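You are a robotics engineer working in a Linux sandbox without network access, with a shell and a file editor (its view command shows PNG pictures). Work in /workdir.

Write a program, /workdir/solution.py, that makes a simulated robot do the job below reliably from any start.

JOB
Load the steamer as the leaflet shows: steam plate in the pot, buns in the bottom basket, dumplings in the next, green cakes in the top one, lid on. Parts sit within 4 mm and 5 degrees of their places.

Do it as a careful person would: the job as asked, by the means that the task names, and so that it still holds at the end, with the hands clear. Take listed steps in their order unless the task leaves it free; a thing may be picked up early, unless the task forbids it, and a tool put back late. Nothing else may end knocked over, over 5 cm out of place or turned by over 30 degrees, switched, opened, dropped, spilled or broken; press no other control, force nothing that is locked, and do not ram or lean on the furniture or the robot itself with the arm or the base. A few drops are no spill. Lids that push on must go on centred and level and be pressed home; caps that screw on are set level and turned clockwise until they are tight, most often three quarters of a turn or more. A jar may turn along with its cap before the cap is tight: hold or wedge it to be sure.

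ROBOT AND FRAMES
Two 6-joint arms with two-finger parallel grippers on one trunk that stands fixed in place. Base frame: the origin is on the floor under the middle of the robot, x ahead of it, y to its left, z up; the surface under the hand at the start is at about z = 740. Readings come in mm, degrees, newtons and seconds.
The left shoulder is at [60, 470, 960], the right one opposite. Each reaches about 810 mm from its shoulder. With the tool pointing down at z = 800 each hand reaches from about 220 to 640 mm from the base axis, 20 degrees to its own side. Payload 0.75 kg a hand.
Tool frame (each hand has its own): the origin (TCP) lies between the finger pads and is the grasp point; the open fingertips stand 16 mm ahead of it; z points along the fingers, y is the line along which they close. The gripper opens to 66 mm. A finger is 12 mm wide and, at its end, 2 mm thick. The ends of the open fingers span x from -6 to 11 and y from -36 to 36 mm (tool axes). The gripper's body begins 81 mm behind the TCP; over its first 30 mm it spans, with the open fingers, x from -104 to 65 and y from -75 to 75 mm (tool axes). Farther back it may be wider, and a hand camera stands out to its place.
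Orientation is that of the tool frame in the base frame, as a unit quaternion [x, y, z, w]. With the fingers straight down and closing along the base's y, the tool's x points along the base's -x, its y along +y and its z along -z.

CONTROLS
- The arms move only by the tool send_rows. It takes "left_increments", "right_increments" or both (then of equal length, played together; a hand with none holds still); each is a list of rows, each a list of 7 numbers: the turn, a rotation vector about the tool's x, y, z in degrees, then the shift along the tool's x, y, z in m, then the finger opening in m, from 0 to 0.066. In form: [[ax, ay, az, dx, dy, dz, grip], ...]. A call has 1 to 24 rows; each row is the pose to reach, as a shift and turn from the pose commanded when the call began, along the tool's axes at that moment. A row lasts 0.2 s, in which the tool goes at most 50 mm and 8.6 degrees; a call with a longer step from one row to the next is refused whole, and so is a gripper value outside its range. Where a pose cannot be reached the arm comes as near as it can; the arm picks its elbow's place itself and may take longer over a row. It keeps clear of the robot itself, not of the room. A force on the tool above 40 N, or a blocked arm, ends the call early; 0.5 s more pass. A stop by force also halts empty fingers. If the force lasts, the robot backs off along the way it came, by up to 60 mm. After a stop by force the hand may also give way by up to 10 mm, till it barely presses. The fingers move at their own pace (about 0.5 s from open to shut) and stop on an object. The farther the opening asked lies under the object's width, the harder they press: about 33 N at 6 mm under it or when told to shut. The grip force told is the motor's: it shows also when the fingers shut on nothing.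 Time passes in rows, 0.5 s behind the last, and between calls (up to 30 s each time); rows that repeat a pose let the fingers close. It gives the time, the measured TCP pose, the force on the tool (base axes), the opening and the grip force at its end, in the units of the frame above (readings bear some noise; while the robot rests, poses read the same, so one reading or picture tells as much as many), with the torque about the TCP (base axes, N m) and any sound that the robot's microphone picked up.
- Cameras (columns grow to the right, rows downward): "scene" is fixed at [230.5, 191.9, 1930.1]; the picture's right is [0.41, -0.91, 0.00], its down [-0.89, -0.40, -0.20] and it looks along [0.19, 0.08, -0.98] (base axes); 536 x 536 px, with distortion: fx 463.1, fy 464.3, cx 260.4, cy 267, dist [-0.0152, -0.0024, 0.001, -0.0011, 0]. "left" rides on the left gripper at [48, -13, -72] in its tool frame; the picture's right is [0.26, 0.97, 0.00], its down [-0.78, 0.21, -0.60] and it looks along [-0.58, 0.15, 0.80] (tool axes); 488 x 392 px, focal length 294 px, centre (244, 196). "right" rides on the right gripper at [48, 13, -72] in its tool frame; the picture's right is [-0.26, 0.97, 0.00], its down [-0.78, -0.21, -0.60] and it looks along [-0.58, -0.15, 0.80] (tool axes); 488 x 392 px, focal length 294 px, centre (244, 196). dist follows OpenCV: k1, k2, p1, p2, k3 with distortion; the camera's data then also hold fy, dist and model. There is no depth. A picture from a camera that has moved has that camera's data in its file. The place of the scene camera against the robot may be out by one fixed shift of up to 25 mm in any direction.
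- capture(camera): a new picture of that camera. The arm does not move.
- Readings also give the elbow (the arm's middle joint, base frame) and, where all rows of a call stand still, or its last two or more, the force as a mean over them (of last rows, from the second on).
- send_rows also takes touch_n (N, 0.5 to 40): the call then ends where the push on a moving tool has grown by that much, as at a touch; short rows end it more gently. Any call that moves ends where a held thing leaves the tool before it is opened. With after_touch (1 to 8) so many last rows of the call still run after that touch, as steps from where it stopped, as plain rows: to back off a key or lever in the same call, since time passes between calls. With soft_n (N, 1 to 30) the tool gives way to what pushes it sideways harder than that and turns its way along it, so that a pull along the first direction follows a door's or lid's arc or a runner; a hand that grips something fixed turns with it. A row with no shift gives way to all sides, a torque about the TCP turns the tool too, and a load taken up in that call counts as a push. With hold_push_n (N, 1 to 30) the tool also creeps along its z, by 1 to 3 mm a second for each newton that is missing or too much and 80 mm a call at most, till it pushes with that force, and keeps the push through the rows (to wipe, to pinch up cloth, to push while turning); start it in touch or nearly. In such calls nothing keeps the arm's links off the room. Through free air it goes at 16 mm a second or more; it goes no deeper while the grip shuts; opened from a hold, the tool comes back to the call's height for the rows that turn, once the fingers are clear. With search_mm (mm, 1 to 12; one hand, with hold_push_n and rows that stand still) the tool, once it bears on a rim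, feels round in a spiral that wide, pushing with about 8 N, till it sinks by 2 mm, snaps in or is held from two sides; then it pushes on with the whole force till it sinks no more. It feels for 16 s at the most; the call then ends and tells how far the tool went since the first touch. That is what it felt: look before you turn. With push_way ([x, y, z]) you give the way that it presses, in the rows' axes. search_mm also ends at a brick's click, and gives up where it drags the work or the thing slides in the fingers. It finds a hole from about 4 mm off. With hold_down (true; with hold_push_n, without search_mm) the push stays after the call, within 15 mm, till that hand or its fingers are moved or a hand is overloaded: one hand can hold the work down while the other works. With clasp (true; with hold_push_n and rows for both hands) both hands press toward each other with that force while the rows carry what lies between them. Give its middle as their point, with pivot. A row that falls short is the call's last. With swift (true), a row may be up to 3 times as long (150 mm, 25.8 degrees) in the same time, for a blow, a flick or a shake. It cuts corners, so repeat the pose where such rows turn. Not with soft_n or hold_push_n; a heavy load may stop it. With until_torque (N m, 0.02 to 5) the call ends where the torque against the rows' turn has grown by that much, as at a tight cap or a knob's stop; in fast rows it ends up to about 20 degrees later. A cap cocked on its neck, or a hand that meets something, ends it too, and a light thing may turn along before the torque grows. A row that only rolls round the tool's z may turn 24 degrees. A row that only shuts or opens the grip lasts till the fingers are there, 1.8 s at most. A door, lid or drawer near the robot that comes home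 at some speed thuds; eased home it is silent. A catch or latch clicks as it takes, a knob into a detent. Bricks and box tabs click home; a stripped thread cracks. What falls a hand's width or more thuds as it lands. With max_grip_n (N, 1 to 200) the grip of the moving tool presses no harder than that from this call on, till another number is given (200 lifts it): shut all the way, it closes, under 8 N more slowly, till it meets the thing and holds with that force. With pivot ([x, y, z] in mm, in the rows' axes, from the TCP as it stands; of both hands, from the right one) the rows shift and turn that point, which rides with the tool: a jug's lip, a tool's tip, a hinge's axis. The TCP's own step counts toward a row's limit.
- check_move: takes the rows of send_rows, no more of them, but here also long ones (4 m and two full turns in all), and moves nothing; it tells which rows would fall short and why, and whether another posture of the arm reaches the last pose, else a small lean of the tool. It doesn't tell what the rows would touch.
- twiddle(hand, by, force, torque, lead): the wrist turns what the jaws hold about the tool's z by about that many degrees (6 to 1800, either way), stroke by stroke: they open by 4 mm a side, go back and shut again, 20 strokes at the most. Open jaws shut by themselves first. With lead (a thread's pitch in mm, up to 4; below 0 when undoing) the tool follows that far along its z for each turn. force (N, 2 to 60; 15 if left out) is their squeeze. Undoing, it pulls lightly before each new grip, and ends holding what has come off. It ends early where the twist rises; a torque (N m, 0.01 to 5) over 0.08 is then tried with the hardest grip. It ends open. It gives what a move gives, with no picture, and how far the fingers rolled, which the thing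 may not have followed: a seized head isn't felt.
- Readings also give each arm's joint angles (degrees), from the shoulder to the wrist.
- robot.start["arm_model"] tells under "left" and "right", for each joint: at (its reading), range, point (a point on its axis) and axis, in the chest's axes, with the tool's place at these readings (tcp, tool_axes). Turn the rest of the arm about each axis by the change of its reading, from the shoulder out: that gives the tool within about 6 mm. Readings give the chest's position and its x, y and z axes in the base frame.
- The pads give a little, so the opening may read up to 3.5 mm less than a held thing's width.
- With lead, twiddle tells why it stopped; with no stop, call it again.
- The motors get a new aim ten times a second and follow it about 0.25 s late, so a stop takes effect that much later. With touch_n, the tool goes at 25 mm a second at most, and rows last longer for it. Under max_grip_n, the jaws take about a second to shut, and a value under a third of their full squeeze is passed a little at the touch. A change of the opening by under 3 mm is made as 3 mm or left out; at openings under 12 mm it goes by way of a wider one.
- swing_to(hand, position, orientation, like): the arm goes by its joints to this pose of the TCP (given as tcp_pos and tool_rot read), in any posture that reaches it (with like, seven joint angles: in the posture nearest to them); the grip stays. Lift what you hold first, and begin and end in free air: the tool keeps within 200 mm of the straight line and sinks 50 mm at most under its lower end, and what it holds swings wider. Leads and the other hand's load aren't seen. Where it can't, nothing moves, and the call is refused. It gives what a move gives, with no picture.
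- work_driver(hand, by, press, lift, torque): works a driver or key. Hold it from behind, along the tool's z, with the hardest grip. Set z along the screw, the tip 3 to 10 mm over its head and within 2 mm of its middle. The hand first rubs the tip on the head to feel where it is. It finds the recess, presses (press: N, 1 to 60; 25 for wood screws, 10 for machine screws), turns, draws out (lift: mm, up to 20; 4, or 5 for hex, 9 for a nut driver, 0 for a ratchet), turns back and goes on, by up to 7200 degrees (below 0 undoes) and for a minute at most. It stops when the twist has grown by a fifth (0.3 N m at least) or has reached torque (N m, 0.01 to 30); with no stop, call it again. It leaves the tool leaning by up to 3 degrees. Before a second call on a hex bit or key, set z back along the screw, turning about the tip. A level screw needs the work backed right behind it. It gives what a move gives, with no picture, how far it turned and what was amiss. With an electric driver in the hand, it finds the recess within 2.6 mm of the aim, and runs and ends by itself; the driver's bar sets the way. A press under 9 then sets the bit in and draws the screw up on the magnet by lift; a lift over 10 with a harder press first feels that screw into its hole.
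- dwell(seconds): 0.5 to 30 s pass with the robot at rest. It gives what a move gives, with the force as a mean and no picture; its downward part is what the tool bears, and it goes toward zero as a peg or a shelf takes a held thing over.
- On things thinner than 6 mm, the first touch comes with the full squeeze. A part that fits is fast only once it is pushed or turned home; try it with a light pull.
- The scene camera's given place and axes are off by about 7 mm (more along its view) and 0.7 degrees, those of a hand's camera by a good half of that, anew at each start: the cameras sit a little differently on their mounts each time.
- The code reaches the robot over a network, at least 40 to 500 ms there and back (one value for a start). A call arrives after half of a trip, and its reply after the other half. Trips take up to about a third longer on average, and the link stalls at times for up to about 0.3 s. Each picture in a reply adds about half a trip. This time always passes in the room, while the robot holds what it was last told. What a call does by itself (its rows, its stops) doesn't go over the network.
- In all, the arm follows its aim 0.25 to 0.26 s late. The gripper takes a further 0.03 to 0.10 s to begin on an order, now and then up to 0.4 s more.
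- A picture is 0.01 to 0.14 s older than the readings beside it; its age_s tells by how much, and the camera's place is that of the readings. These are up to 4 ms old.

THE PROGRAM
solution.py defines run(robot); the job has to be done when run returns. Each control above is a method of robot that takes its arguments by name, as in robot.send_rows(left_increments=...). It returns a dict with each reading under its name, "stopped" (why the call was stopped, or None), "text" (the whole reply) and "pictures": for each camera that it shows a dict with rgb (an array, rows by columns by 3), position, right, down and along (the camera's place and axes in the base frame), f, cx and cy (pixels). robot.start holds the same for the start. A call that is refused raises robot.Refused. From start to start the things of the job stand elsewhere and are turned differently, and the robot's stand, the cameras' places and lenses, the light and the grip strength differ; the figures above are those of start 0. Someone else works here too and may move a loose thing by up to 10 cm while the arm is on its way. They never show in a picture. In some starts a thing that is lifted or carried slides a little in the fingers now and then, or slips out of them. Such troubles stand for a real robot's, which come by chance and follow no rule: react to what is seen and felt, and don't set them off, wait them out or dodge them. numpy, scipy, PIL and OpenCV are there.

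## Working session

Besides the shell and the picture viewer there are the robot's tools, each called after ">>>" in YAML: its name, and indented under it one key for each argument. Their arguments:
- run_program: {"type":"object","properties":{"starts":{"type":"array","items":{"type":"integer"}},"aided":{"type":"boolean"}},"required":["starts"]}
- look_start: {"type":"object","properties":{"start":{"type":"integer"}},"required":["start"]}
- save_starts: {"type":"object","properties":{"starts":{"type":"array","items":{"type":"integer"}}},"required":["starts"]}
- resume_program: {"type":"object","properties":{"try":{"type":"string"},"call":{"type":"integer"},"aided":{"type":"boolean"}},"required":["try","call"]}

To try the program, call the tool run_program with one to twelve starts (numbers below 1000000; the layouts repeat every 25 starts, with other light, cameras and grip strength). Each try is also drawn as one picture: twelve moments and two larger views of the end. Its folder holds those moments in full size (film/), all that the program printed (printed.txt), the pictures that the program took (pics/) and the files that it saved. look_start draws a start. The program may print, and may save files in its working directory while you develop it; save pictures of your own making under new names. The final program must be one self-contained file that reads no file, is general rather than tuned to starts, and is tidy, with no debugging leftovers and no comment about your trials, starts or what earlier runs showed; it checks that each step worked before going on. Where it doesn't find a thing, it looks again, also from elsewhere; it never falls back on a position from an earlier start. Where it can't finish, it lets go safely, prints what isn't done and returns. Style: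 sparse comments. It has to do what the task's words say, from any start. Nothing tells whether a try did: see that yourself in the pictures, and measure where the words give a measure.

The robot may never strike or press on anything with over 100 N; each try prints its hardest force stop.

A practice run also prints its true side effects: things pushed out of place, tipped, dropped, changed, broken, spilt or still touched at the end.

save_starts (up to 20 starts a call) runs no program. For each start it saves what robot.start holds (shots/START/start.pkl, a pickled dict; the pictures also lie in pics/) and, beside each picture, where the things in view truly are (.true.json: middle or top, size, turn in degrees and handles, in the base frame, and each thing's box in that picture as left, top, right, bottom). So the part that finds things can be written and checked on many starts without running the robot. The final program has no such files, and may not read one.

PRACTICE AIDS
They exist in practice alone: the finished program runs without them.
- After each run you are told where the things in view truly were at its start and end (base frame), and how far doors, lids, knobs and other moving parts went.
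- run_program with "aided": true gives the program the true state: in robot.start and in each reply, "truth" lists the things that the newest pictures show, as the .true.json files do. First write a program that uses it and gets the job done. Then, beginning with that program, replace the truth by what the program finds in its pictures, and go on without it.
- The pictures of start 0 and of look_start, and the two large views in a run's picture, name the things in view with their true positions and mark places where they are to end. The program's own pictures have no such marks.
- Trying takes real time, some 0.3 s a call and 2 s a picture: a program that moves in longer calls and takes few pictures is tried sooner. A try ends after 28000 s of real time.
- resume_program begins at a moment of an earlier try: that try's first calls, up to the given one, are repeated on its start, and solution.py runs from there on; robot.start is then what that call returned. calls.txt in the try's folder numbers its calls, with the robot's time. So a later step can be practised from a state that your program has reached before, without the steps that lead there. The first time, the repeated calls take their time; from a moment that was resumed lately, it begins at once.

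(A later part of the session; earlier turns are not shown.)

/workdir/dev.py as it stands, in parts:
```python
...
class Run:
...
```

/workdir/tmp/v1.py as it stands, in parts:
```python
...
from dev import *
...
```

```bash
cd /workdir; cat >> tmp/lo6.py <<'EOF'
print()
for r,out in res:
    o=[]
    for name,rn in (('old','match'),('both','worth')):
        b=[rules[rn](c) for c in out[name]]; o.append([(s[2]-r['L'][2][0])[:2] for s in b]+[b[1][0],b[1][5][:2]])
    if max(abs(r['et'][0]-soft(x[1],2)[0]) for x in o)>2.2: print(r['run'][-7:],r['call'],'e',r['et'][:2].round(1),*['| %s %s %.2f ax%s'%(x[0].round(1),x[1].round(1),x[2],x[3].round(1)) for x in o])
EOF
python3 tmp/lo6.py | tail -n +15; sed -i "s/^R=Run('runs\/026_start96'); ims=\[\]/R=Run('runs\/026_start96'); ims=[]; SHAPES['basket'].edges+=[(73.8,52,None),(75.7,45,None)]/" tmp/v1.py; cat > tmp/v2.py <<'EOF'
import sys; sys.path.insert(0,'/workdir')
from dev import *
SHAPES['basket'].edges+=[(73.8,52,None),(75.7,45,None)]
for run in ('runs/026_start96','runs/026_start78'):
  R=Run(run)
  for f in R.fits:
    if f['by'].startswith('check_load') and f['guess'][0]=='basket':
        g,(v,),_,k,o=R.case(f); p,rot=v.arm.pose(v.q); rng=np.random.default_rng(1)
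        c=[fit(varied(g,rng.normal(size=6)@k['modes']*(i>0)),[v],modes=k['modes']*(1 if i==0 else .6)) for i in range(16)]
        old=Thing(*max([h for h in R.fits if h['call']==f['call'] and 'check_load' in h['by']],key=lambda h:h['match'])['out'])
        t=max(c,key=lambda s:s.points*(s.match-.3)); print(run[-2:],f['call'],'%.2f'%t.match,t.points,((t.middle-g.middle)@rot).round(1),(57.3*(t.axis-g.axis)@rot)[:2].round(1),'used',((old.middle-g.middle)@rot).round(1))
EOF
python3 tmp/v2.py
```

```text
start65 331 e [ 2.9 -0.6] | [0.6 0.5] [ 1.1 -1.6] 0.62 ax[0.3 1.1] | [ 1.3 -2. ] [ 1.4 -1.7] 0.60 ax[-0.   1.1]
start65 580 e [ 1.5 -0. ] | [ 5.6 -1.8] [ 1.1 -1.1] 0.60 ax[ 2.7 -0.1] | [ 5.4 -2. ] [ 5.8 -2.2] 0.66 ax[-1.3  1.1]
start72 557 e [-4.4  0.2] | [ 1.7 -2. ] [ 0. -0.] 0.75 ax[-6.7 -1.5] | [-10.1  -0.4] [-8.4 -0.7] 0.68 ax[-0.3  2.2]
start72 593 e [ 3.  -0.5] | [-0.3 -0.1] [0. 0.] 0.75 ax[1.1 1.8] | [-0.2  0.3] [0.1 0.4] 0.67 ax[0.8 1.4]
start76 663 e [ 1.2 -0.6] | [ 3.6 -0.5] [ 4.7 -1.3] 0.64 ax[ 2.5 -0.3] | [ 1.9 -0.7] [ 6.5 -1.8] 0.64 ax[0.  1.9]
start77 305 e [-2.5  0.8] | [0.3 0.1] [-0.5 -0.1] 0.65 ax[ 0.8 -1.1] | [-1.5 -0.3] [-1.7  0.3] 0.55 ax[0.2 0.5]
start78 552 e [2.4 0.7] | [-0.1  0.3] [-0.1  0. ] 0.80 ax[5.  1.3] | [4.7 1. ] [3.5 0.4] 0.60 ax[0.3 1. ]
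start80 203 e [-2.5  0.5] | [-1.8  0.6] [ 2.2 -0.4] 0.63 ax[-2.8  0.2] | [-1.7  0.4] [-1.7  0.6] 0.70 ax[-0.5  0.8]
start82 179 e [ 2.3 -1. ] | [3.  0.4] [0. 0.] 0.75 ax[0.1 1.3] | [ 0.1 -0.1] [ 0. -0.] 0.70 ax[0.2 1.3]
start82 346 e [-0.2  0.1] | [-10.   -1.3] [0. 0.] 0.74 ax[2.4 1.7] | [0.5 0. ] [-7.6 -1.1] 0.57 ax[ 4.6 -0.6]
tart100 384 e [2.4 0.1] | [-0.   0.2] [0. 0.] 0.83 ax[0.5 0.5] | [-0.2  0.2] [-3.8  0.2] 0.70 ax[4.4 0.5]
start96 576 e [2.7 1.4] | [-0.6  0.3] [0. 0.] 0.56 ax[2.1 0.6] | [ 4.9 -1.3] [ 4.8 -1.3] 0.54 ax[0.9 3. ]
start96 603 e [ 5.  -0.1] | [ 6.9 -1.1] [ 6.9 -1.1] 0.67 ax[ 0.4 -0.7] | [ 5.3 -0.6] [ 4.7 -0.7] 0.63 ax[0.3 1.3]
96 155 0.67 116 [-3.7  0.6  0.1] [-0.2  0.3] used [-4.3  0.3 -1.5]
96 155 0.67 116 [-3.8  0.3 -1. ] [0.6 0.7] used [-4.3  0.3 -1.5]
96 155 0.59 114 [ 5.3 -0.3 -1.5] [2.6 1.2] used [3.8 0.3 1.6]
96 155 0.60 112 [ 0.2  0.6 -0. ] [-2.2  0.6] used [-3.1  1.2 -4.6]
96 155 0.45 110 [-4.2 -0.6  0.9] [-1.  -0.3] used [-9.7 -0.7  2.2]
96 155 0.69 118 [0.2 0.  3.2] [2.4 0.1] used [ 0.3 -0.6  1. ]
96 155 0.59 112 [-2.5  0.4 -2.2] [0.  1.3] used [-3.3  0.6 -2.7]
96 155 0.66 116 [-2.3  0.3  0.3] [-1.2  0.2] used [-3.1  0.3  0.4]
96 155 0.64 114 [-0.2  0.4  2.5] [-3.9  0.3] used [-1.1  0.6  3. ]
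96 155 0.61 116 [-4.2  0.4 -1.2] [1.5 1. ] used [-5.8  0.1 -3. ]
96 155 0.68 116 [0.6 0.4 1.4] [0.7 0.6] used [ 0.1 -0.1 -0.9]
96 155 0.43 118 [-2.7  0.2 -0.7] [1.  0.5] used [-5.5  1.1 -7.8]
96 155 0.66 116 [-2.   0.3  0.2] [1.4 0.7] used [-2.3  0.2 -0.5]
96 155 0.59 112 [-2.1  0.  -1.7] [-0.5  0.5] used [-6.1  0.6  1.3]
96 155 0.63 116 [1.1 0.3 3.9] [0.4 0.6] used [ 0.1 -0.   2.4]
96 155 0.64 116 [-4.   0.5 -3.8] [-1.9  0.7] used [-4.8  0.3 -5.4]
96 158 0.65 114 [-4.5  1.  -3.3] [1.1 1.8] used [-4.3  0.9 -3.4]
96 158 0.64 114 [-0.4  0.6 -1.9] [0.4 0.9] used [-0.   0.5 -2. ]
96 158 0.66 119 [2.7 0.5 1.4] [3.3 0.5] used [ 2.9 -0.7 -2.3]
96 158 0.53 112 [ 2.3  0.8 -1.1] [-3.7  0.8] used [ 0.4  0.5 -6.6]
96 158 0.57 114 [-0.9  0.7 -4.2] [-3.1  1.4] used [-1.1  0.6 -5. ]
96 158 0.64 116 [-2.   0.7 -2.3] [0.9 0.8] used [-2.1  0.4 -2.8]
96 158 0.55 113 [-0.6  0.8 -4.6] [-4.   1.1] used [-1.7  0.5 -9.2]
96 158 0.46 104 [-0.7  0.4 -1.1] [-2.1 -0.2] used [-3.1  1.2 -4.2]
96 158 0.65 114 [-3.9  0.5 -1. ] [-2.   0.6] used [-4.1  0.5 -0.7]
96 158 0.44 114 [-2.4 -0.1 -0.1] [5.4 0.1] used [-4.8  0.9  0.6]
96 158 0.49 102 [-1.9  0.2 -2.5] [-3.6  0.1] used [-2.7  1.2 -1.3]
96 158 0.49 107 [-3.4  0.2 -1.7] [2.4 0.6] used [-1.8  1.  -0.6]
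96 158 0.42 95 [ 0.6  0.1 -0.5] [-2.   0.1] used [-8.   1.5 -5.4]
96 158 0.52 110 [-2.4  0.2 -0.6] [2.7 0.5] used [3.4 0.8 0.6]
96 158 0.56 112 [-5.1  0.7 -3.4] [-1.6  1.2] used [-6.   0.5 -4.7]
96 158 0.45 100 [0.8 0.5 0.7] [-1.6  0.7] used [-4.   1.7 -5.4]
96 160 0.68 117 [-4.7  0.9 -2.4] [0.4 1.5] used [-5.1  1.  -2.4]
96 160 0.70 120 [-0.9  0.2  1.1] [-1.1  0. ] used [-0.7  0.1  1.1]
96 160 0.44 94 [-0.1 -0.3 -0.1] [-0.4  0. ] used [-9.   1.5 -4.7]
96 160 0.67 115 [-0.6  0.6 -2.1] [3.2 0.8] used [-1.4  1.1 -0.9]
96 160 0.40 109 [0.8 0.2 1. ] [0.4 0.3] used [ -8.2   0.5 -11. ]
96 160 0.54 110 [ 0.7  0.6 -4.8] [-2.4  0.6] used [-1.6  1.6 -2.6]
96 160 0.66 116 [-4.8  0.1 -1.3] [-2.5  0.5] used [-5.   0.3 -1.1]
96 160 0.63 113 [-5.1  0.7 -3.1] [2.4 0.9] used [-5.9  0.4 -5.1]
96 160 0.44 104 [ 0.5  0.5 -5.8] [-0.8  0.7] used [-5.1  1.  -4.1]
96 160 0.60 110 [-2.1  0.4 -0.1] [-3.1  0.7] used [-5.   0.6  1. ]
96 160 0.59 113 [ 2.3  0.6 -1.3] [2.3 0.9] used [ 0.9  0.7 -4.7]
96 160 0.56 118 [-0.3  0.5 -1.8] [0.6 0.9] used [0.6 0.6 0.7]
96 160 0.53 110 [-5.1  0.6 -2.9] [-2.6  1.1] used [-7.7  1.3 -4.9]
96 160 0.54 114 [ 0.9  0.5 -5.8] [-1.   0.5] used [-3.8  0.7 -3.7]
96 160 0.56 114 [-3.1  0.5 -1.2] [1.9 1.1] used [-6.5  0.7 -7.4]
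96 160 0.63 112 [-2.   1.  -4.3] [-3.5  1.2] used [-2.8  1.3 -4.1]
96 292 0.73 113 [2.9 0.5 1. ] [0.5 0.5] used [2.8 0.5 1. ]
96 292 0.72 113 [3.3 0.4 0.7] [0.3 0.3] used [2.8 0.5 1. ]
96 292 0.67 113 [ 4.6  0.6 -1.3] [ 2.3 -0.1] used [ 3.8  0.9 -0.4]
96 292 0.69 115 [ 4.5  0.2 -0.4] [ 3.  -0.3] used [4.2 0.6 1.2]
96 292 0.68 110 [1.1 0.3 1.3] [1.5 0.7] used [0.2 0.7 3.1]
96 292 0.65 116 [ 2.9 -0.1  0.3] [2.5 0.3] used [ 1.3 -0.2 -4.2]
96 292 0.73 113 [4.2 0.4 0.8] [-0.3  0.3] used [4.  0.3 0.7]
96 292 0.67 110 [ 1.7  0.8 -1. ] [1.3 1.1] used [ 0.6  0.8 -1. ]
96 292 0.71 113 [ 2.2  0.3 -1.5] [-0.3  0.6] used [ 1.7  0.3 -1.6]
96 292 0.64 116 [-0.2  0.4 -2.6] [-0.3  0.5] used [-2.1  0.3 -6.8]
96 292 0.62 108 [ 6.7 -0.4 -2.2] [0.7 1.4] used [2.5 0.9 4.8]
96 292 0.69 111 [ 2.6  0.7 -2.7] [2.3 1.4] used [ 2.2  0.5 -3.5]
96 292 0.62 120 [3.5 0.  1.2] [ 1.9 -0.3] used [ 5.8 -0.7  3.8]
96 292 0.70 114 [ 6.3  0.2 -0.1] [-3.6  0.1] used [ 6.7  0.1 -0.3]
96 292 0.65 110 [-1.1  0.4  0.2] [3.4 1. ] used [-2.8  1.1  3.3]
96 292 0.68 111 [-0.3  0.5 -2.6] [-5.4  0.3] used [-1.  1. -1.]
96 295 0.72 115 [ 2.5  1.  -1.5] [0.6 0.8] used [ 1.9  1.1 -1.3]
96 295 0.72 113 [-0.4  0.5 -2.7] [-0.2  0.5] used [-1.   0.6 -2.3]
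96 295 0.65 110 [-0.8  0.6 -3. ] [-4.1  0.6] used [-1.9  1.6  0.5]
96 295 0.48 106 [ 6.2 -0.3 -2.4] [-0.7  1.1] used [7.4 1.4 1.3]
96 295 0.72 114 [-1.   0.3 -3.3] [0.6 0.1] used [-1.2  0.2 -3.5]
96 295 0.48 112 [2.4 0.  0.2] [ 0.  -0.1] used [6.1 0.8 0.5]
96 295 0.64 113 [ 4.   0.4 -0.4] [0.3 0.3] used [3.7 0.4 1.4]
96 295 0.71 115 [-0.9  0.4 -3.1] [0.7 0.4] used [-1.3  0.5 -3.3]
96 295 0.71 116 [ 4.4  0.6 -3.4] [-1.5  0.2] used [ 4.1  0.7 -3.1]
96 295 0.70 113 [ 0.3  0.7 -1.8] [1.8 0.9] used [-0.3  0.1 -4.3]
96 295 0.53 115 [-2.1  0.2 -1.7] [-1.3  0. ] used [ 2.   0.5 -3.9]
96 295 0.52 106 [ 1.3 -0.1 -1.3] [2.  0.4] used [ 2.3  0.9 -3.8]
96 295 0.54 112 [ 1.3  0.1 -1. ] [0.2 0.2] used [ 4.2  0.5 -2.1]
96 295 0.43 105 [1.3 0.1 0.6] [1.3 0. ] used [12.2  1.2 -2.2]
96 295 0.64 113 [ 3.4  0.5 -3.7] [-1.3  0.8] used [ 2.8  0.4 -4.5]
96 295 0.70 111 [-2.7  0.4 -2.1] [0.3 0.5] used [-3.4  1.   0.3]
96 297 0.73 113 [3.  0.9 0.4] [0.3 0.2] used [2.2 1.  0.4]
96 297 0.70 115 [ 0.6 -0.3  1.6] [-0.  -0.3] used [ 0.4 -0.1  1.7]
96 297 0.46 106 [ 6.5 -0.2 -3.8] [-0.3  1.6] used [ 8.4  1.1 -8. ]
96 297 0.71 113 [2.1 0.2 1.1] [2.8 0.1] used [1.1 0.6 2.1]
96 297 0.68 115 [-2.9  0.3 -0.8] [-0.6  0.6] used [-3.3  0.5  0.4]
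96 297 0.74 115 [ 1.   0.3 -1.8] [-1.4 -0.6] used [ 1.  -0.4 -5.4]
96 297 0.51 108 [ 6.3 -0.3 -3.4] [-0.3  1.3] used [ 8.5  1.1 -3.7]
96 297 0.71 114 [-0.6  0.4 -1.6] [1.2 0.7] used [-1.2  1.  -0. ]
96 297 0.54 101 [2.4 0.1 0.3] [1.1 0.1] used [3.2 1.6 3.6]
96 297 0.64 112 [ 3.4  0.6 -0.2] [1.6 0.8] used [2.6 1.2 2.9]
96 297 0.42 111 [-0.2  0.2 -2.2] [-0.5 -0.2] used [ 9.4  1.  -5.6]
96 297 0.48 103 [ 1.9 -0.4  2.4] [3.5 0. ] used [1.  1.3 6.7]
96 297 0.61 111 [1.7 0.2 2.4] [1.8 0.3] used [0.8 1.  7.5]
96 297 0.68 113 [0.3 0.2 0.6] [-1.7  0.2] used [-0.7  0.9  3.2]
96 297 0.68 114 [4.2 0.1 3.1] [1.4 0. ] used [3.1 0.8 5.7]
96 297 0.53 112 [ 1.1  0.5 -2.6] [-0.7  0.4] used [ 3.6  1.  -5.7]
96 542 0.68 224 [-1.5  1.3  1.3] [0.3 0.9] used [-2.1  1.4  2.4]
96 542 0.61 225 [-0.9  1.1  0.4] [-0.2  0.7] used [-2.1  1.4  2.4]
96 542 0.67 222 [-4.1  0.8  0.6] [-2.9  0. ] used [-5.2  0.9  2.6]
96 542 0.45 218 [4.6 0.1 0.4] [-3.3 -0.7] used [1.1 1.6 5.1]
96 542 0.49 243 [ 3.9 -0.1  0.4] [-5.5 -0.8] used [2.7 1.2 5.4]
96 542 0.70 226 [ 1.8  0.6 -3.1] [-1.9  0.7] used [ 1.5  0.5 -2.6]
96 542 0.49 246 [ 3.   0.6 -0.5] [ 1.2 -1.2] used [3.5 1.3 1.6]
96 542 0.62 219 [-0.1  0.8  2.3] [-3.   0.8] used [-2.1  0.8  6. ]
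96 542 0.49 243 [-5.3 -0.1 -2.4] [ 2.5 -1.1] used [-5.9  0.9 -1.4]
96 542 0.52 243 [-0.1  0.2  1.8] [ 3.6 -0.3] used [-1.1  1.   3. ]
96 542 0.51 239 [2.4 0.  1.8] [ 3.4 -0.1] used [-1.   1.6  5.3]
96 542 0.48 240 [-3.4  0.1 -0.1] [-4.3 -0.1] used [-4.8  1.3  6.8]
96 542 0.63 219 [-5.8  1.1  1.7] [0.2 0.6] used [-7.7  1.1  4.7]
96 542 0.62 221 [-1.9  1.   1.9] [0.1 0.8] used [-3.6  1.2  4.6]
96 542 0.68 226 [-1.4  0.9 -1. ] [-3.6 -0.5] used [-1.7  1.  -0.4]
96 542 0.54 233 [-3.1 -0.1  0.5] [-0.4 -1.3] used [-7.2  0.8  6.6]
96 545 0.64 221 [-1.3  0.7  1.6] [-0.1  1. ] used [ 1.6 -0.5 -1.1]
96 545 0.63 226 [-0.2 -0.3  0.7] [0.2 0.2] used [ 3.7 -1.8 -3.5]
96 545 0.53 231 [ 5.8  0.4 -0.1] [-2.  -0.1] used [4.7 0.5 2.6]
96 545 0.55 242 [-1.4  0.5  0.6] [-1.8  0.5] used [ 4.2 -0.9  2.3]
96 545 0.59 220 [3.1 0.1 1.8] [-1.2 -0.2] used [ 3.7 -1.3  2.9]
96 545 0.55 225 [-2.1 -0.5  1.2] [ 3.7 -0.4] used [-4.2 -0.2  4.7]
96 545 0.44 220 [ 4.6 -0.4  1.2] [-0.2  1.2] used [ 4.  -0.5  9. ]
96 545 0.62 219 [-0.5  0.5 -1.5] [-5.9  0.5] used [ 1.5  0.2 -4.9]
96 545 0.60 218 [ 1.5  0.5 -0.1] [-4.5  0.4] used [ 3.2 -0.6 -0.7]
96 545 0.62 224 [0.8 0.7 0.7] [-2.9  0.4] used [ 3.2 -0.3 -1.5]
96 545 0.63 218 [-3.4  0.4  1.7] [-0.   0.9] used [-1.4 -0.3 -1.3]
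96 545 0.62 219 [-3.1  0.6 -0.6] [1.  0.8] used [-1.2  0.2 -4.1]
96 545 0.54 236 [ 2.8 -0.1 -0.6] [-4.9 -1.4] used [ 2.9  0.  -0.3]
96 545 0.63 223 [-3.3  0.1 -0.3] [4.2 0.6] used [-0.3 -0.8 -4.7]
96 545 0.54 230 [3.2 0.  0.9] [ 2.9 -0.6] used [ 3.1  0.7 -0.6]
96 545 0.64 223 [-0.8  0.2  1.1] [5.7 0.7] used [ 2.  -0.5 -3.1]
96 547 0.63 224 [-1.3  0.7  1.2] [0.1 0.9] used [ 2.2 -0.5 -2.4]
96 547 0.57 236 [ 0.1 -0.1 -0.8] [ 0.3 -0.1] used [ 0.6 -0.  -1.3]
96 547 0.53 202 [-4.7 -0.1  1.3] [-2.1 -1.1] used [-8.6 -0.5 -2. ]
96 547 0.63 223 [-1.3 -0.1 -0.3] [ 5.4 -0.3] used [ 2.2 -1.2 -4.6]
96 547 0.55 229 [ 3.8 -0.8  1.7] [-0.5  0.8] used [ 4.  -0.  -3.2]
96 547 0.62 224 [-2.4  0.1  4.9] [0.8 0.8] used [ 0.7 -1.2  1.9]
96 547 0.63 227 [ 1.8  0.  -2.5] [-2.6  0.4] used [ 6.  -1.3 -7.3]
96 547 0.54 233 [ 0.8 -0.3  1. ] [ 7.  -0.6] used [ 0.9 -0.2 -0.8]
96 547 0.56 236 [ 2.5  0.5 -2.5] [-4.6 -0.6] used [ 3.1  0.5 -3.1]
96 547 0.57 217 [ 1.1  0.4 -3.5] [-1.8  0.8] used [ 2.7 -1.  -3.3]
96 547 0.63 224 [-2.5  0.3  3. ] [-1.1 -0.7] used [ 0.9 -0.9 -0.7]
96 547 0.57 241 [-1.3  0.6  1.7] [-1.5 -0.4] used [ 4.5 -0.9  1.9]
96 547 0.54 237 [ 3.4 -0.3 -2.2] [-1.9 -0.1] used [ 4.3 -0.3 -3.7]
96 547 0.63 224 [-0.5  0.1  1.1] [-1.2  1.2] used [ 2.7 -1.2 -2. ]
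96 547 0.58 228 [ 4.7 -0.2  0.5] [-0.3 -0.6] used [ 4.  -0.2  2. ]
96 547 0.56 236 [-0.1  0.3 -4.2] [-6.  -1.4] used [ 0.4  0.4 -4.6]
96 568 0.59 101 [ 6.5  0.1 -6.6] [0.8 3. ] used [ 0.4  0.1 -2.6]
96 568 0.49 105 [ 3.7  0.3 -1.5] [-0.3 -0. ] used [ 0.4  0.1 -2.6]
96 568 0.51 102 [ 6.1 -0.  -2.8] [-0.5  1.6] used [-1.9 -0.2 -3.5]
96 568 0.42 100 [ 3.2 -0.3  2. ] [3.6 0.1] used [ 5.7  0.5 -4.3]
96 568 0.58 101 [ 6.3 -0.3 -1.4] [0.4 1.2] used [ 1.3 -0.9  1.6]
96 568 0.43 101 [-1.7  0.1  0.2] [-1.8  0. ] used [-0.2  0.4 -6.7]
96 568 0.45 112 [ 3.4 -0.1  0.9] [4.1 0.3] used [2.4 0.3 1.8]
96 568 0.46 117 [-3.6  0.3 -3. ] [0.6 1. ] used [-0.5 -0.4 -4.3]
96 568 0.42 98 [-0.8 -0.1  1. ] [4.  0.1] used [ 1.4  0.6 -5. ]
96 568 0.45 108 [ 3.   0.4 -0.2] [-0.1  0.6] used [0.4 0.5 3.3]
96 568 0.47 116 [ 0.9  0.3 -1. ] [0.5 0.4] used [ 1.3  0.2 -1.8]
96 568 0.45 106 [ 3.   0.2 -1.7] [ 0. -0.] used [ 0.5 -0.  -2.1]
96 568 0.49 93 [ 2.1 -0.5  2.7] [ 5.2 -0.1] used [ 7.1  0.7 -9.4]
96 568 0.48 101 [-0.5 -0.1  1.7] [ 3.8 -0. ] used [ 5.2 -0.2 -0.8]
96 568 0.41 101 [ 1.8 -0.3  1.7] [3.8 0. ] used [ 0.8  0.3 -5.1]
96 568 0.49 106 [ 2.9  0.3 -1.3] [0. 0.] used [-0.7 -0.1 -2.7]
96 571 0.62 100 [ 5.8  0.8 -1.8] [1.  0.9] used [ 4.8  1.2 -0.6]
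96 571 0.56 105 [ 4.3  0.4 -2.3] [-1.3  0.3] used [4.5 1.1 2. ]
96 571 0.47 111 [ 0.8  0.3 -2.2] [-4.8  0.3] used [ 3.3  0.8 -0. ]
96 571 0.44 106 [ 1.4  0.5 -3.8] [-1.1  0.3] used [ 4.   0.9 -6.6]
96 571 0.46 83 [ 0.8 -0.4 -0.1] [2.4 0.2] used [ 5.1  2.5 -4.1]
96 571 0.42 97 [-2.1 -0.2  0.2] [-4.4 -0.2] used [ 4.3  1.8 -4.5]
96 571 0.42 105 [-0.5  0.1  2.8] [-2.7 -0.6] used [ 6.2  1.2 -5.8]
96 571 0.59 99 [ 4.9 -0.3 -0.9] [-2.   1.2] used [3.9 1.  5.3]
96 571 0.64 102 [ 1.6  0.4 -0.4] [-2.  0.] used [ 1.3  0.3 -0.9]
96 571 0.47 102 [-0.4  0.4 -1.2] [0.6 0.4] used [ 0.5  1.3 -2.1]
96 571 0.42 108 [-0.4  0.3 -3.1] [-2.6  0.4] used [ 8.7  1.5 -5. ]
96 571 0.42 104 [ 2.9 -0.4 -2.4] [-2.4  1.1] used [ 8.   1.4 -5.6]
96 571 0.47 106 [ 3.3  0.3 -0.1] [-2.5 -0. ] used [ 5.3  0.8 -0.9]
96 571 0.46 102 [ 5.4 -0.3 -2.2] [-1.   1.2] used [10.8  1.4 -0.8]
96 571 0.43 108 [-0.2  0.1 -1.8] [0.3 0.4] used [ 7.2  1.2 -3.1]
96 571 0.43 105 [ 1.9  0.2 -1.2] [-0.4  0.2] used [-0.1  1.7  0.3]
96 573 0.62 100 [ 5.8  0.9 -2.6] [0.8 0.9] used [ 4.8  1.4 -1.3]
96 573 0.63 103 [ 0.3 -0.2 -1.4] [-0.1  0.1] used [ 0.   0.2 -0.8]
96 573 0.48 106 [ 2.9 -0.1  0.1] [5.1 0.3] used [ 6.   0.7 -1.8]
96 573 0.47 102 [ 5.4 -0.1 -3.4] [-0.5  1.6] used [ 2.   1.6 -1.6]
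96 573 0.44 113 [ 2.5 -0.2  0.5] [4.1 0.2] used [ 6.9  0.9 -1.1]
96 573 0.47 109 [-0.2  0.1 -2.3] [-2. -0.] used [ 7.6  1.3 -3.6]
96 573 0.58 100 [ 2.9  0.3 -0.7] [3.7 0.7] used [2.  1.4 4.2]
96 573 0.47 106 [ 0.   0.1 -2.5] [3.  0.3] used [ 2.5  1.3 -3.1]
96 573 0.47 104 [-0.9  0.4  0.3] [-3.3 -0.4] used [ 1.5  1.7 -0.7]
96 573 0.44 102 [ 0.4  0.5 -5.6] [-1.6  0.6] used [ 0.9  2.2 -4.1]
96 573 0.44 112 [1.2 0.1 0.6] [1.6 0.1] used [4.9 1.  3.6]
96 573 0.49 112 [-0.1  0.1 -1.4] [-1.  -0.6] used [ 4.1  0.8 -4.3]
96 573 0.41 106 [-2.2 -0.2  1.6] [ 3.3 -0.1] used [ 8.9  1.6 -2.4]
96 573 0.41 110 [ 2.4 -0.4 -3. ] [-2.5  1.1] used [  9.5   0.8 -11.4]
96 573 0.41 109 [-2.2 -0.3  2.2] [ 4.4 -0.1] used [ 5.4  1.9 -7. ]
96 573 0.46 112 [ 3.7 -0.1 -4.5] [-1.2  1.5] used [ 5.7  1.3 -0.1]
96 598 0.64 109 [ 2.1  1.4 -0. ] [-0.5  0.8] used [ 2.   0.7 -3.2]
96 598 0.57 107 [ 2.5  0.8 -2.7] [1.4 1.1] used [ 2.   0.7 -3.2]
96 598 0.44 100 [ 6.1 -0.3 -3.2] [-1.   1.3] used [6.7 1.6 0.4]
96 598 0.45 103 [-0.1  0.1  0.3] [3.9 0.3] used [2.3 1.4 0.8]
96 598 0.48 100 [ 1.4  0.3 -1.5] [-2.3 -0.1] used [ 0.7  0.9 -1.8]
96 598 0.49 111 [0.9 0.4 0.2] [ 0.2 -0.4] used [ 5.6  1.  -2.8]
96 598 0.65 109 [ 3.6  0.6 -1.8] [1.8 0.5] used [ 3.3  0.4 -2.6]
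96 598 0.46 103 [ 2.7 -0.2  1.8] [3.6 0.1] used [ 4.5  0.7 -1.1]
96 598 0.47 98 [2.7 0.4 1.6] [-2.4 -0.5] used [2.1 1.4 2.7]
96 598 0.49 98 [-1.7  0.  -0.8] [-4.1 -0.2] used [-2.8  1.2  1.1]
96 598 0.45 114 [-0.8 -0.   0.5] [3.5 0.1] used [ 4.8  0.6 -3.2]
96 598 0.58 106 [ 0.8  0.7 -4.5] [0.1 0.9] used [-0.   1.1 -3.2]
96 598 0.57 107 [-2.2  0.4 -3. ] [-1.1  0.5] used [-4.4  0.5 -6.7]
96 598 0.46 99 [ 1.6  0.3 -3.1] [0.6 0.2] used [ 3.5  1.3 -4.1]
96 598 0.65 109 [ 4.2  0.6 -1.1] [0.4 0.8] used [ 4.   0.1 -3.4]
96 598 0.47 97 [-0.5  0.5 -2. ] [-0.9  0.5] used [-5.4  1.6 -2.1]
< truncated lines 222-553 >
....3 -1.1] [0.4 0.7] used [-6.4  0.6 -1.1]
78 602 0.48 81 [ 0.2  0.3 -4.1] [-2.6  0.3] used [-4.2  0.5 -3.3]
78 602 0.45 87 [ 0.1  0.5 -0.2] [1.3 0.8] used [-1.8  0.5 -3.5]
78 602 0.57 87 [ 3.4  0.3 -1.4] [-2.5  0.2] used [ 2.7  0.4 -2.9]
78 602 0.45 87 [-1.2  0.4 -0. ] [1.3 0.8] used [-2.9  0.1 -4.3]
78 605 0.60 89 [-0.3  0.9  1.4] [-1.4 -0. ] used [-2.5  0.6 -4.3]
78 605 0.61 89 [0.4 0.2 2.3] [-2.  -0.8] used [ 0.  -0.1  0.3]
78 605 0.44 81 [-6.8 -0.7  0.2] [-0.1 -0.4] used [-3.3  1.6 -6.3]
78 605 0.59 87 [-2.6  0.3 -2.5] [-0.3  0.6] used [-2.5  0.1 -3.4]
78 605 0.60 86 [-3.2 -0.1  1.1] [3.2 0.2] used [-4.  -0.2 -1. ]
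78 605 0.50 81 [-2.3 -0.  -1.3] [-2.6 -0.9] used [-8.   0.8 -3.2]
78 605 0.51 75 [ 0.8 -0.1 -1.1] [ 0.9 -0.1] used [-1.1  0.5  1.1]
78 605 0.57 88 [-0.5  0.5 -2.5] [-4.4  0.3] used [-2.4  1.2 -3.5]
78 605 0.60 87 [ 0.2  0.4 -2.6] [-0.8  0.6] used [-0.7  0.4 -4.4]
78 605 0.60 87 [ 1.6  0.4 -1.4] [-1.1  0.5] used [ 0.2  0.7 -3.1]
78 605 0.59 87 [-3.9  0.3 -1. ] [1.6 0.7] used [-5.6  0.7 -2.3]
78 605 0.55 87 [ 2.1  0.5 -1. ] [-0.1  0.7] used [-1.   1.3 -3.8]
78 605 0.53 86 [-2.4  0.5 -1.7] [-3.6  0.7] used [-4.6  1.1 -3.2]
78 605 0.62 90 [1.6 0.3 0.3] [2.2 0.3] used [-0.4  0.2 -4.4]
78 605 0.45 87 [ 0.4  0.4 -0. ] [0.8 0.8] used [-4.4  1.7 -2. ]
78 605 0.60 89 [1.6 0.3 1.2] [3.2 0.4] used [-1.1  0.5 -2.9]
78 607 0.60 91 [-1.1  0.9  0.4] [-0.8  0.7] used [-2.5  0.5 -4.4]
78 607 0.61 88 [0.6 0.3 2.6] [-2.3 -0.7] used [-0.  -0.1 -0.1]
78 607 0.34 85 [-5.3 -0.6  1. ] [-1.8 -0.5] used [-14.6   0.6  -2.4]
78 607 0.62 91 [1.9 0.  1. ] [4.6 0.2] used [ 0.9 -0.1 -2.5]
78 607 0.45 87 [ 0.1  0.4 -0.1] [1.1 0.7] used [ 1.5  1.  -5. ]
78 607 0.58 88 [-2.   0.2  3.5] [0.9 0.3] used [-3.6 -0.2 -0.6]
78 607 0.61 91 [-3.3  0.2 -1.5] [-3.3 -0.7] used [-4.7 -0.3 -7. ]
78 607 0.48 83 [ 1.9 -0.2 -0.9] [-2.2 -0.4] used [-4.3  0.8 -4.1]
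78 607 0.37 85 [ 1.5  0.1 -1.1] [-0.6 -0. ] used [-3.2  1.5 -7.9]
78 607 0.50 88 [-1.   0.4 -0.6] [2.1 0.8] used [  2.3  -0.1 -10.1]
78 607 0.61 84 [ 0.  -0.3  0.6] [1.9 0.1] used [-0.6  0.2  2.2]
78 607 0.57 85 [-3.5  0.2 -0.4] [-0.1  0.4] used [-3.3  0.1 -0.1]
78 607 0.46 86 [-2.6  0.6 -3.9] [-1.9  1.1] used [-5.3  0.7 -9.1]
78 607 0.62 89 [-1.4  0.4 -1.3] [0.3 0.7] used [-2.1 -0.2 -5.8]
78 607 0.47 83 [-2.4  0.3 -1.1] [1.2 0.7] used [-1.7  0.8 -4. ]
78 607 0.37 88 [ 2.5  0.2 -0.8] [-1.2 -0. ] used [-4.4  1.4 -6.7]
78 633 0.63 138 [ 0.2 -1.   2.4] [0.5 0.7] used [ 0.1  0.6 -0.4]
78 633 0.58 145 [-0.6  0.  -0.5] [ 2.4 -1.3] used [ 0.1  0.6 -0.4]
78 633 0.64 130 [-0.8 -0.6  1. ] [2.3 0. ] used [-2.5  0.4 -3.7]
78 633 0.52 150 [ 4.4 -0.2  0.2] [ 6.3 -0. ] used [ 7.3  1.  -0.7]
78 633 0.47 119 [-1.5  0.  -1. ] [-2.1  0.6] used [-0.9 -0.3  1.4]
78 633 0.60 138 [-2.7  0.1 -0.4] [1.  0.3] used [-2.7  0.8 -1.3]
78 633 0.52 150 [-2.4 -0.2  1.9] [-0.8 -1.2] used [-0.2  0.8  2.2]
78 633 0.61 124 [-0.6 -0.2  2.3] [5.5 0.1] used [-4.6  0.1 -2.8]
78 633 0.65 138 [ 2.9 -0.6  0.1] [5.  0.6] used [ 3.5  1.1 -3.4]
78 633 0.64 139 [ 1.1 -0.7  4. ] [ 4.7 -0.5] used [ 1.4  1.1 -0.3]
78 633 0.55 151 [-0.6 -0.2 -0.1] [-5.2 -0.8] used [1.6 0.7 1.2]
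78 633 0.59 143 [ 1.4 -0.6  1.2] [ 1.4 -0.4] used [ 2.4  0.5 -2.1]
78 633 0.61 140 [ 7.7 -0.3 -0.2] [-0.2  1.7] used [ 8.8  1.1 -3.8]
78 633 0.55 141 [0.7 0.  3.9] [-2.8 -0.7] used [0.9 0.1 6.6]
78 633 0.55 130 [ 1.6 -0.2  2.3] [8.5 0.6] used [-0.5  0.7  0.1]
78 633 0.58 146 [ 0.5 -0.1  0.5] [ 3. -1.] used [1.5 0.3 1.3]
78 636 0.68 138 [-0.1 -1.1  2.6] [0.7 0.7] used [ 2.  -0.1  3.8]
78 636 0.63 145 [-0.9 -0.4 -0.5] [0.8 0.1] used [ 1.9 -0.7  4.2]
78 636 0.57 127 [ 0.5 -0.3  4.8] [5.8 0.1] used [-0.7 -0.6  6.6]
78 636 0.60 142 [-2.5 -0.1 -2.4] [-0.4 -0.4] used [ 0.1 -0.5  1.4]
78 636 0.54 144 [0.3 0.5 1.6] [3.8 0.8] used [3.6 1.  8. ]
78 636 0.59 141 [-2.8  0.1 -1.1] [-4.1  0. ] used [-0.8  0.5  2.2]
78 636 0.64 144 [ 3.1  0.1 -0.8] [ 0.1 -0.1] used [ 5.9 -0.3  4.2]
78 636 0.44 122 [ 0.1  0.3 -2.3] [-5.   0.3] used [ 2.  -0.3  7.1]
78 636 0.61 128 [-1.6 -0.5  2.4] [-4.9 -0.4] used [-2.6 -1.   1.1]
78 636 0.63 143 [-3.1  0.1  1.3] [ 2.6 -0.4] used [-0.7 -0.2  6.1]
78 636 0.65 132 [ 2.7 -0.5  0.6] [-2.8  1.4] used [ 2.9  0.2 -1.1]
78 636 0.59 138 [-0.3 -0.5 -1.5] [7.9 0.2] used [ 2.2 -0.   0.5]
78 636 0.62 143 [ 0.7 -0.3  1.2] [ 2.  -0.8] used [ 3.7 -0.6  5.7]
78 636 0.61 139 [ 3.5 -0.4  2.5] [4.3 0. ] used [ 6.2 -0.   4.7]
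78 636 0.61 140 [-0.9 -0.6 -0.1] [ 7.  -0.1] used [ 1.6 -0.1  1.9]
78 636 0.59 129 [-0.3 -0.2  3.3] [6.1 0.3] used [-1.1  0.3  3.8]
78 638 0.64 139 [ 0.3 -1.   2.1] [0.5 0.7] used [-0.4 -0.8  3. ]
78 638 0.62 133 [-0.9 -0.3 -0. ] [1.  0.6] used [-2.4 -0.7 -0.8]
78 638 0.60 143 [ 0.7 -0.3  1. ] [ 3.9 -0.9] used [ 0.8 -1.5  4.7]
78 638 0.64 137 [-3.1 -0.7  0.5] [1.7 0.1] used [-3.4 -0.5  1.1]
78 638 0.59 132 [ 3.2 -0.7  3.5] [-1.7  0.9] used [ 1.7 -1.3  2. ]
78 638 0.60 138 [ 2.8 -0.3 -1. ] [ 4.7 -0.5] used [ 2.9 -0.9  0.6]
78 638 0.62 136 [-4.8 -0.8  6.1] [-0.1  0.2] used [-5.8 -0.7  7.4]
78 638 0.58 140 [-1.4 -0.2 -0.4] [ 1.7 -0.5] used [-2.1 -1.   2.2]
78 638 0.37 128 [-3.6 -0.2 -1.5] [-5.1 -0.1] used [-7.6 -0.5  2.6]
78 638 0.46 136 [-7.3 -0.6  0.3] [-1.  -0.4] used [-9.4 -0.   2.5]
78 638 0.43 144 [ 2.2 -0.2  2.2] [4.  0.2] used [ 4.9 -1.2  6.4]
78 638 0.53 149 [ 2.3 -0.3 -2. ] [-3.6 -0.9] used [ 3.3 -1.5  0.8]
78 638 0.64 140 [ 3.7 -0.7 -0.7] [-2.3  0.1] used [ 3.8 -0.5 -1.1]
78 638 0.57 126 [ 0.3  0.1 -2.6] [0.8 0.8] used [-3.7 -1.5 -2. ]
78 638 0.64 140 [-0.8 -0.4 -3.3] [-2.2  0.7] used [-1.  -0.3 -3.1]
78 638 0.63 138 [ 2.  -0.7  2.2] [ 7.1 -0.1] used [ 1.9 -0.9  2.6]
78 662 0.65 153 [-1.4 -0.7  2. ] [0.7 0.9] used [-2.  -0.5  3.9]
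78 662 0.64 154 [-0.9 -0.5  0.9] [0.5 0.3] used [-2.  -0.5  3.9]
78 662 0.66 154 [ 1.7 -0.1  2.9] [-0.7  0.2] used [0.9 0.4 4.7]
78 662 0.64 154 [-1.8  0.   3.9] [-0.7  0.2] used [-2.9  0.2  6.6]
78 662 0.63 153 [-2.  -0.3  3.4] [2.8 0.7] used [-3.2 -0.3  6.5]
78 662 0.64 159 [ 2.  -0.7  0.7] [-3.3  0.8] used [ 2.5 -0.2 -0.5]
78 662 0.63 155 [-2.1 -0.8 -0.2] [ 3.1 -0.2] used [-2.2 -0.8  0.6]
78 662 0.63 150 [ 0.1 -0.7  2. ] [4.4 0.2] used [-2.7 -0.5 -0.5]
78 662 0.64 153 [-3.5 -0.1  5.2] [2.6 0. ] used [-4.7  0.2  7.8]
78 662 0.62 152 [-5.9 -0.2  3.6] [ 1.2 -0. ] used [-7.3  0.   6.5]
78 662 0.58 159 [-2.9  0.4 -1.1] [-4.5 -1.1] used [-2.7 -0.7  4.6]
78 662 0.66 154 [-3.  -0.4 -0.6] [-0.7  0.1] used [-3.3 -0.   0.6]
78 662 0.59 144 [-2.7  0.2 -0.5] [-2.1  0.6] used [-8.7 -0.7 -3.7]
78 662 0.67 153 [ 2.1 -0.5  0.9] [-0.1  1.2] used [1.7 0.1 1.8]
78 662 0.61 154 [-0.2 -0.5  0.9] [ 1.3 -0.2] used [-0.3 -1.1  3.8]
78 662 0.55 143 [-5.8  0.2  1.6] [-0.3  0.4] used [-10.2   0.4   1.7]
78 664 0.74 152 [-0.5 -0.4  1.7] [0.6 0.8] used [-1.  -0.3  2.8]
78 664 0.75 157 [ 1.   0.1 -1.1] [-0.2 -0.4] used [ 1.   0.2 -1.1]
78 664 0.50 149 [-4.6 -0.  -0.7] [0.3 0.3] used [-8.7  0.2  6. ]
78 664 0.70 152 [-4.  -0.7 -0.6] [1.1 1. ] used [-5.  -0.8  1.2]
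78 664 0.63 142 [-1.8 -0.1  1.8] [1.5 1.7] used [-4.6 -1.   3.1]
78 664 0.70 152 [-3.3 -0.7  1.3] [2.7 0.8] used [-4.4 -0.8  3.2]
78 664 0.72 151 [-1.4 -0.3 -2.7] [0.  1.5] used [-2.5 -0.3 -0.7]
78 664 0.73 156 [-0.7 -0.8 -2.1] [-4.7  0.2] used [-0.7 -1.  -1.9]
78 664 0.71 151 [-1.2 -0.3  1.1] [2.  0.7] used [-2.3 -0.3  3.2]
78 664 0.71 152 [0.6 0.8 0.3] [2.4 0.1] used [-0.4  1.   2.2]
78 664 0.69 154 [-2.8 -0.5  1.7] [-6.7 -0.3] used [-3.2 -0.7  2.3]
78 664 0.58 161 [0.6 0.1 2.2] [6.8 0.1] used [1.3 1.  4.1]
78 664 0.72 152 [-4.  -0.5  2. ] [-0.2  0.3] used [-5.1 -0.4  3.9]
78 664 0.70 152 [ 4.  -0.5  2.1] [-5.2 -0.1] used [ 3.6 -0.7  3. ]
78 664 0.73 153 [-1.7 -0.6  3.5] [ 2.7 -0.6] used [-2.2 -0.6  4.2]
78 664 0.74 153 [-5.5 -0.2 -4. ] [ 3.8 -1.1] used [-5.7 -0.1 -3.8]
78 666 0.74 153 [-0.7 -0.3  2.4] [0.7 0.8] used [-0.5 -0.3  2.2]
78 666 0.74 155 [ 0.  -0.1  0.1] [-0.3 -0.2] used [ 0.5  0.  -0.6]
78 666 0.71 153 [ 2.1 -0.7  1.9] [-2.2  1.4] used [ 2.  -0.7  2.4]
78 666 0.70 147 [-5.5  0.7 -1.7] [2.9 0.4] used [-6.7  1.   0.3]
78 666 0.69 148 [ 0.3 -0.2  5.7] [4.5 1.5] used [-1.5 -0.   8.8]
78 666 0.72 149 [ 2.8 -0.3  4.5] [5.4 0.2] used [ 2.1 -0.1  5.7]
78 666 0.56 158 [3.5 0.1 1.9] [-2.6 -0.3] used [ 3.5 -1.2  7. ]
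78 666 0.69 145 [-0.5 -0.1  4.1] [7.4 0.1] used [-2.3  0.2  7. ]
78 666 0.50 149 [-2.8  0.2  0.2] [4.1 0.8] used [-4.1 -0.6 -3.3]
78 666 0.52 162 [ 1.3 -0.2 -2.3] [-3.6  0.8] used [ 3.8 -0.3 -6.4]
78 666 0.73 152 [ 2.1 -0.1  2.5] [0.1 0.8] used [ 2.5 -0.2  2.1]
78 666 0.69 152 [ 0.1 -0.8  3.6] [-3.8  1.2] used [-0.4 -0.8  4.5]
78 666 0.74 156 [ 0.  -0.4 -0.7] [ 1.8 -0.4] used [ 0.5 -0.4 -1.7]
78 666 0.71 151 [ 2.  -0.1  2.9] [2.7 1.3] used [1.  0.1 4.7]
78 666 0.70 147 [-1.7  0.6  3.7] [-1.1  0.4] used [-3.   0.9  5.9]
78 666 0.69 152 [-1.8 -0.9  0.5] [-1.9  1.2] used [-2.1 -0.9  1.1]
78 690 0.58 79 [ 3.6  0.8 -0.3] [-1.2  0.8] used [ 2.5  0.6 -2.9]
78 690 0.45 80 [ 5.1 -0.2 -2.9] [-1.9  1.5] used [ 2.5  0.6 -2.9]
78 690 0.52 78 [ 0.4  0.4 -0.2] [1.9 0.8] used [-0.3 -0.2 -3.5]
78 690 0.49 85 [ 0.7 -0.   0.1] [-0.4 -0. ] used [10.1  0.5 -8.2]
78 690 0.53 75 [-0.5  0.4 -1.7] [0.8 0.8] used [-0.9  1.1  0.2]
78 690 0.48 84 [-5.9 -0.6 -0.1] [-0.6 -0.2] used [ 6.1  0.2 -5.3]
78 690 0.48 70 [-5.2 -0.6 -0.3] [-0.6 -0.3] used [ 5.9  1.  -0.2]
78 690 0.49 76 [-3.6 -0.2 -1.1] [ 0.6 -0. ] used [4.8 1.4 3.4]
78 690 0.47 81 [-5.6 -0.6 -0.2] [-1.  -0.3] used [ 3.7  0.6 -4.4]
78 690 0.59 93 [-3.  -0.6 -0.7] [ 4.1 -0.1] used [ 7.3  1.1 -8.4]
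78 690 0.58 75 [ 3.3  0.2 -0.2] [4.  0.5] used [3.1 0.4 0.5]
78 690 0.58 81 [-3.2  0.2 -2.1] [-3.2  0.3] used [-4.2 -0.9 -8.5]
78 690 0.56 81 [-1.7  0.4 -2.4] [-2.4  0.6] used [-4.7  0.2 -6.7]
78 690 0.51 83 [ 5.5 -0.2 -3.1] [-1.9  1.4] used [ 1.5  0.1 -6.2]
78 690 0.48 77 [-5.1 -0.5 -0.1] [-0.4 -0.2] used [ 2.9  0.5 -2.8]
78 690 0.50 75 [ 5.8 -0.4 -3.3] [-2.   1.2] used [5.  0.9 0.5]
78 693 0.59 79 [ 3.4  0.7 -0.7] [-0.9  0.9] used [ 2.2  0.7 -2.9]
78 693 0.60 77 [-0.8 -0.1 -1.5] [0.8 0.4] used [-0.3  0.1 -0. ]
78 693 0.45 88 [ 2.3  0.  -0.7] [3.3 0.1] used [ 4.9 -0.2 -7.2]
78 693 0.54 75 [-3.3  0.3 -2.7] [-2.1  0.4] used [-4.2  1.  -1.3]
78 693 0.46 77 [-4.1 -0.5 -0.1] [-0.5 -0.2] used [ 4.7  0.5 -2.1]
78 693 0.45 88 [-3.5  0.2 -0.1] [0.3 0.6] used [ 6.8  0.3 -3.3]
78 693 0.59 79 [ 0.1 -0.   1.9] [4.3 0.3] used [-1.2  0.1  0.2]
78 693 0.59 86 [-2.5 -0.6  1.6] [-0.1 -0.5] used [  6.9   0.8 -11. ]
78 693 0.56 78 [-2.6 -0.7  1.3] [ 2.8 -0.2] used [ 3.2  0.7 -6.6]
78 693 0.57 84 [-4.1 -0.4  2.3] [ 1.5 -0.7] used [ 4.9  0.8 -7.9]
78 693 0.57 75 [ 2.7  0.3 -1. ] [3.5 0.6] used [ 1.9  0.5 -1.8]
78 693 0.56 78 [-3.5 -0.6  0.6] [ 2.9 -0.1] used [ 5.2  0.7 -8. ]
78 693 0.44 74 [ 4.3 -0.5 -2.2] [-2.7  1. ] used [3.6 1.3 4.6]
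78 693 0.57 74 [ 2.5  0.1 -2.4] [1.5 0.4] used [ 3.   0.4 -1. ]
78 693 0.47 74 [-4.5 -0.6  0.3] [-1.1 -0.3] used [1.8 0.9 4.5]
78 693 0.50 89 [-5.8 -0.6 -0. ] [-0.  -0.3] used [ 5.   0.4 -6. ]
78 695 0.57 75 [ 2.9  0.6 -2.5] [1.4 1. ] used [ 2.4  0.7 -3.1]
78 695 0.60 79 [0.1 0.2 0.3] [-0.3  0.1] used [ 0.2  0.  -0.3]
78 695 0.47 85 [-4.1 -0.6  0.8] [-1.2 -0.3] used [  5.4   0.2 -10.4]
78 695 0.48 79 [-6.  -0.6 -0.3] [ 0.  -0.2] used [ 1.   1.3 -5.5]
78 695 0.59 74 [-0.5 -0.3  0.5] [1.2 0.1] used [-0.8  0.4  3.3]
78 695 0.51 84 [-4.6 -0.7  1.1] [ 0.  -0.4] used [ 4.9  0.5 -7.8]
78 695 0.46 78 [ 0.5 -0.3  0.9] [2.7 0.1] used [ 7.5  1.1 -2.8]
78 695 0.55 79 [ 1.4  0.3 -3.4] [-2.2  0.3] used [-0.9  1.  -3.8]
78 695 0.58 75 [-2.3 -0.6  1. ] [ 2.6 -0.2] used [ 4.5  1.4 -1.5]
78 695 0.53 75 [ 0.   0.4 -3.1] [-1.4  0.6] used [-0.9  0.3 -5.1]
78 695 0.47 83 [-6.1 -0.6 -0.2] [-0.6 -0.3] used [ 3.8  0.6 -4.5]
78 695 0.42 86 [-3.9 -0.5  0.9] [-0.4 -0.2] used [ 4.2 -0.1 -0.9]
78 695 0.45 73 [ 2.7  0.  -1.7] [ 1.4 -0.1] used [2.6 0.9 0.4]
78 695 0.42 87 [-0.9  0.2 -3.9] [-3.1  0.1] used [ -0.9   0.3 -10. ]
78 695 0.57 72 [-7.2 -0.8  0.9] [-1.3 -0.6] used [-2.3  1.9 -1.9]
78 695 0.46 75 [-0.   0.1 -2.1] [ 0.1 -0.6] used [ 1.3  0.8 -0. ]
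78 729 0.69 139 [-0.5 -0.6  1.7] [0.6 0.6] used [-0.  0.  4.]
78 729 0.70 139 [-0.4 -0.6  2. ] [0.7 0.9] used [-0.  0.  4.]
78 729 0.39 134 [ 2.7 -0.6  1.5] [0.5 1.2] used [6.5 1.1 9.1]
78 729 0.70 138 [-0.4 -0.3 -1.4] [-0.8 -0.1] used [-0.3 -0.4 -1.9]
78 729 0.70 141 [0.8 0.1 0.5] [-6.6  0.1] used [1.8 1.  2.4]
78 729 0.72 137 [-1.2 -0.4 -0.8] [-3.2  0.2] used [-1.2 -0.6 -1.1]
78 729 0.70 141 [-6.3 -0.5  0.2] [ 1.3 -0.6] used [-5.5  0.4  2.1]
78 729 0.71 135 [ 0.  -0.3  2.7] [ 4.5 -0.2] used [-0.4 -0.2  3. ]
78 729 0.69 140 [ 2.  -0.6  4.8] [0.  0.3] used [2.6 0.1 7.2]
78 729 0.69 137 [ 0.2 -0.3 -2.6] [-1.8  1.3] used [ 0.9  0.4 -0.2]
78 729 0.69 139 [ 1.3 -0.4  2.1] [-1.2  1.2] used [1.5 0.4 5.2]
78 729 0.70 136 [-2.4 -0.8  3. ] [0.3 0.2] used [-2.3 -0.2  5.7]
78 729 0.67 142 [ 2.3 -0.8  1.3] [ 3.7 -0.5] used [ 3.5 -0.2  2.1]
78 729 0.48 156 [ 2.3 -0.4  2.9] [ 4.  -0.5] used [ 7.  -0.5  5.8]
78 729 0.70 134 [ 2.1 -0.5  0.8] [-2.1  1.3] used [ 1.8 -0.7  0.7]
78 729 0.68 139 [ 1.2  0.5 -1.7] [-0.3 -1. ] used [ 1.8  0.7 -3. ]
78 732 0.64 144 [-2.2 -0.9  2.6] [0.8 1.1] used [-2.1 -0.6  3.1]
78 732 0.61 144 [-2.4 -0.7 -1.1] [1.4 0.1] used [-2.  -0.7 -1. ]
78 732 0.63 130 [ 1.5 -0.1  3. ] [-0.2 -0.5] used [-2.  -1.2  1.8]
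78 732 0.58 140 [-3.3 -0.   3.8] [0.5 0.1] used [-4.3 -0.5  7.7]
78 732 0.60 141 [-3.7 -0.5 -0.3] [ 1.4 -0.1] used [-3.6 -1.   2. ]
78 732 0.57 136 [-6.1 -0.6  1.3] [-0.3  0.2] used [-7.1 -0.3  4.2]
78 732 0.49 126 [-0.2  0.3 -1.7] [ 4.3 -0.2] used [ 0.9 -1.1  3.3]
78 732 0.58 142 [ 3.8 -0.8  1.7] [-4.6  1. ] used [ 4.6 -1.   0.7]
78 732 0.65 128 [ 3.  -0.6  2.7] [-5.1  0.8] used [-0.9 -1.2 -3.8]
78 732 0.61 132 [-4.5 -0.2  3.3] [ 0.8 -0.6] used [-7.3 -1.   2. ]
78 732 0.62 142 [-1.1 -0.5  1.9] [-1.8  0.5] used [-1.2 -0.4  2.9]
78 732 0.58 137 [-5.7 -0.7  1.1] [0.3 0. ] used [-6.5 -0.7  4. ]
78 732 0.59 139 [-2.   0.2  0.8] [4.2 0.3] used [-2.6 -0.2  4.4]
78 732 0.64 143 [ 0.3 -0.9  2.8] [ 3.2 -0.5] used [ 0.7 -0.7  2.6]
78 732 0.61 141 [-4.6 -0.7 -2.3] [2.9 0.1] used [-4.5 -0.6 -1.3]
78 732 0.63 129 [-2.5 -0.2  1. ] [-1.7 -0.2] used [-5.9 -1.7  0.9]
78 734 0.64 142 [-1.5 -0.9  2.9] [0.8 1.1] used [-1.6 -0.8  3.7]
78 734 0.64 142 [ 0.4 -0.4  0.1] [0.1 0.1] used [ 0.5 -0.1  0.6]
78 734 0.59 146 [-1.4  0.3  0.1] [-1.1 -0.3] used [-1.3 -0.3  3.8]
78 734 0.41 126 [-3.5 -0.6  0.1] [-1.5 -0.3] used [ 3.4 -0.6  4.8]
78 734 0.59 141 [-6.7 -0.6 -0.8] [-2.2 -0.2] used [-7.  -1.1  2.4]
78 734 0.60 150 [-1.1  0.5 -2.5] [-2.9 -1. ] used [-0.  -0.6  1.5]
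78 734 0.47 131 [ 0.6 -0.7  0.6] [5.9 0.2] used [-1.4 -0.6  4.9]
78 734 0.58 136 [-1.6 -1.   3.8] [6.3 0.3] used [-2.9 -1.1  6.4]
78 734 0.62 140 [-5.8 -0.4  3.4] [2.1 0.4] used [-6.7 -0.2  5.2]
78 734 0.52 152 [ 0.2 -0.   0.4] [-6.1 -1.1] used [ 2.3 -0.5  4.9]
78 734 0.60 142 [-0.4  0.3  0.6] [2.5 0.7] used [-0.8 -0.2  3.7]
78 734 0.59 143 [-3.9 -0.5 -2.3] [ 0.3 -0.3] used [-3.4 -1.2  0.3]
78 734 0.62 145 [ 3.4 -0.1  0.7] [ 7.  -0.1] used [ 4.1 -1.1  4.8]
78 734 0.61 137 [ 1.7 -0.5  0.7] [-4.3  0.9] used [ 0.6 -1.  -1.3]
78 734 0.61 143 [-2.  -0.   1.2] [ 3.3 -0.1] used [-2.2 -0.6  3.7]
78 734 0.55 136 [ 1.7 -0.6  3.8] [-0.2 -0.3] used [-1.  -2.2  2.9]
```

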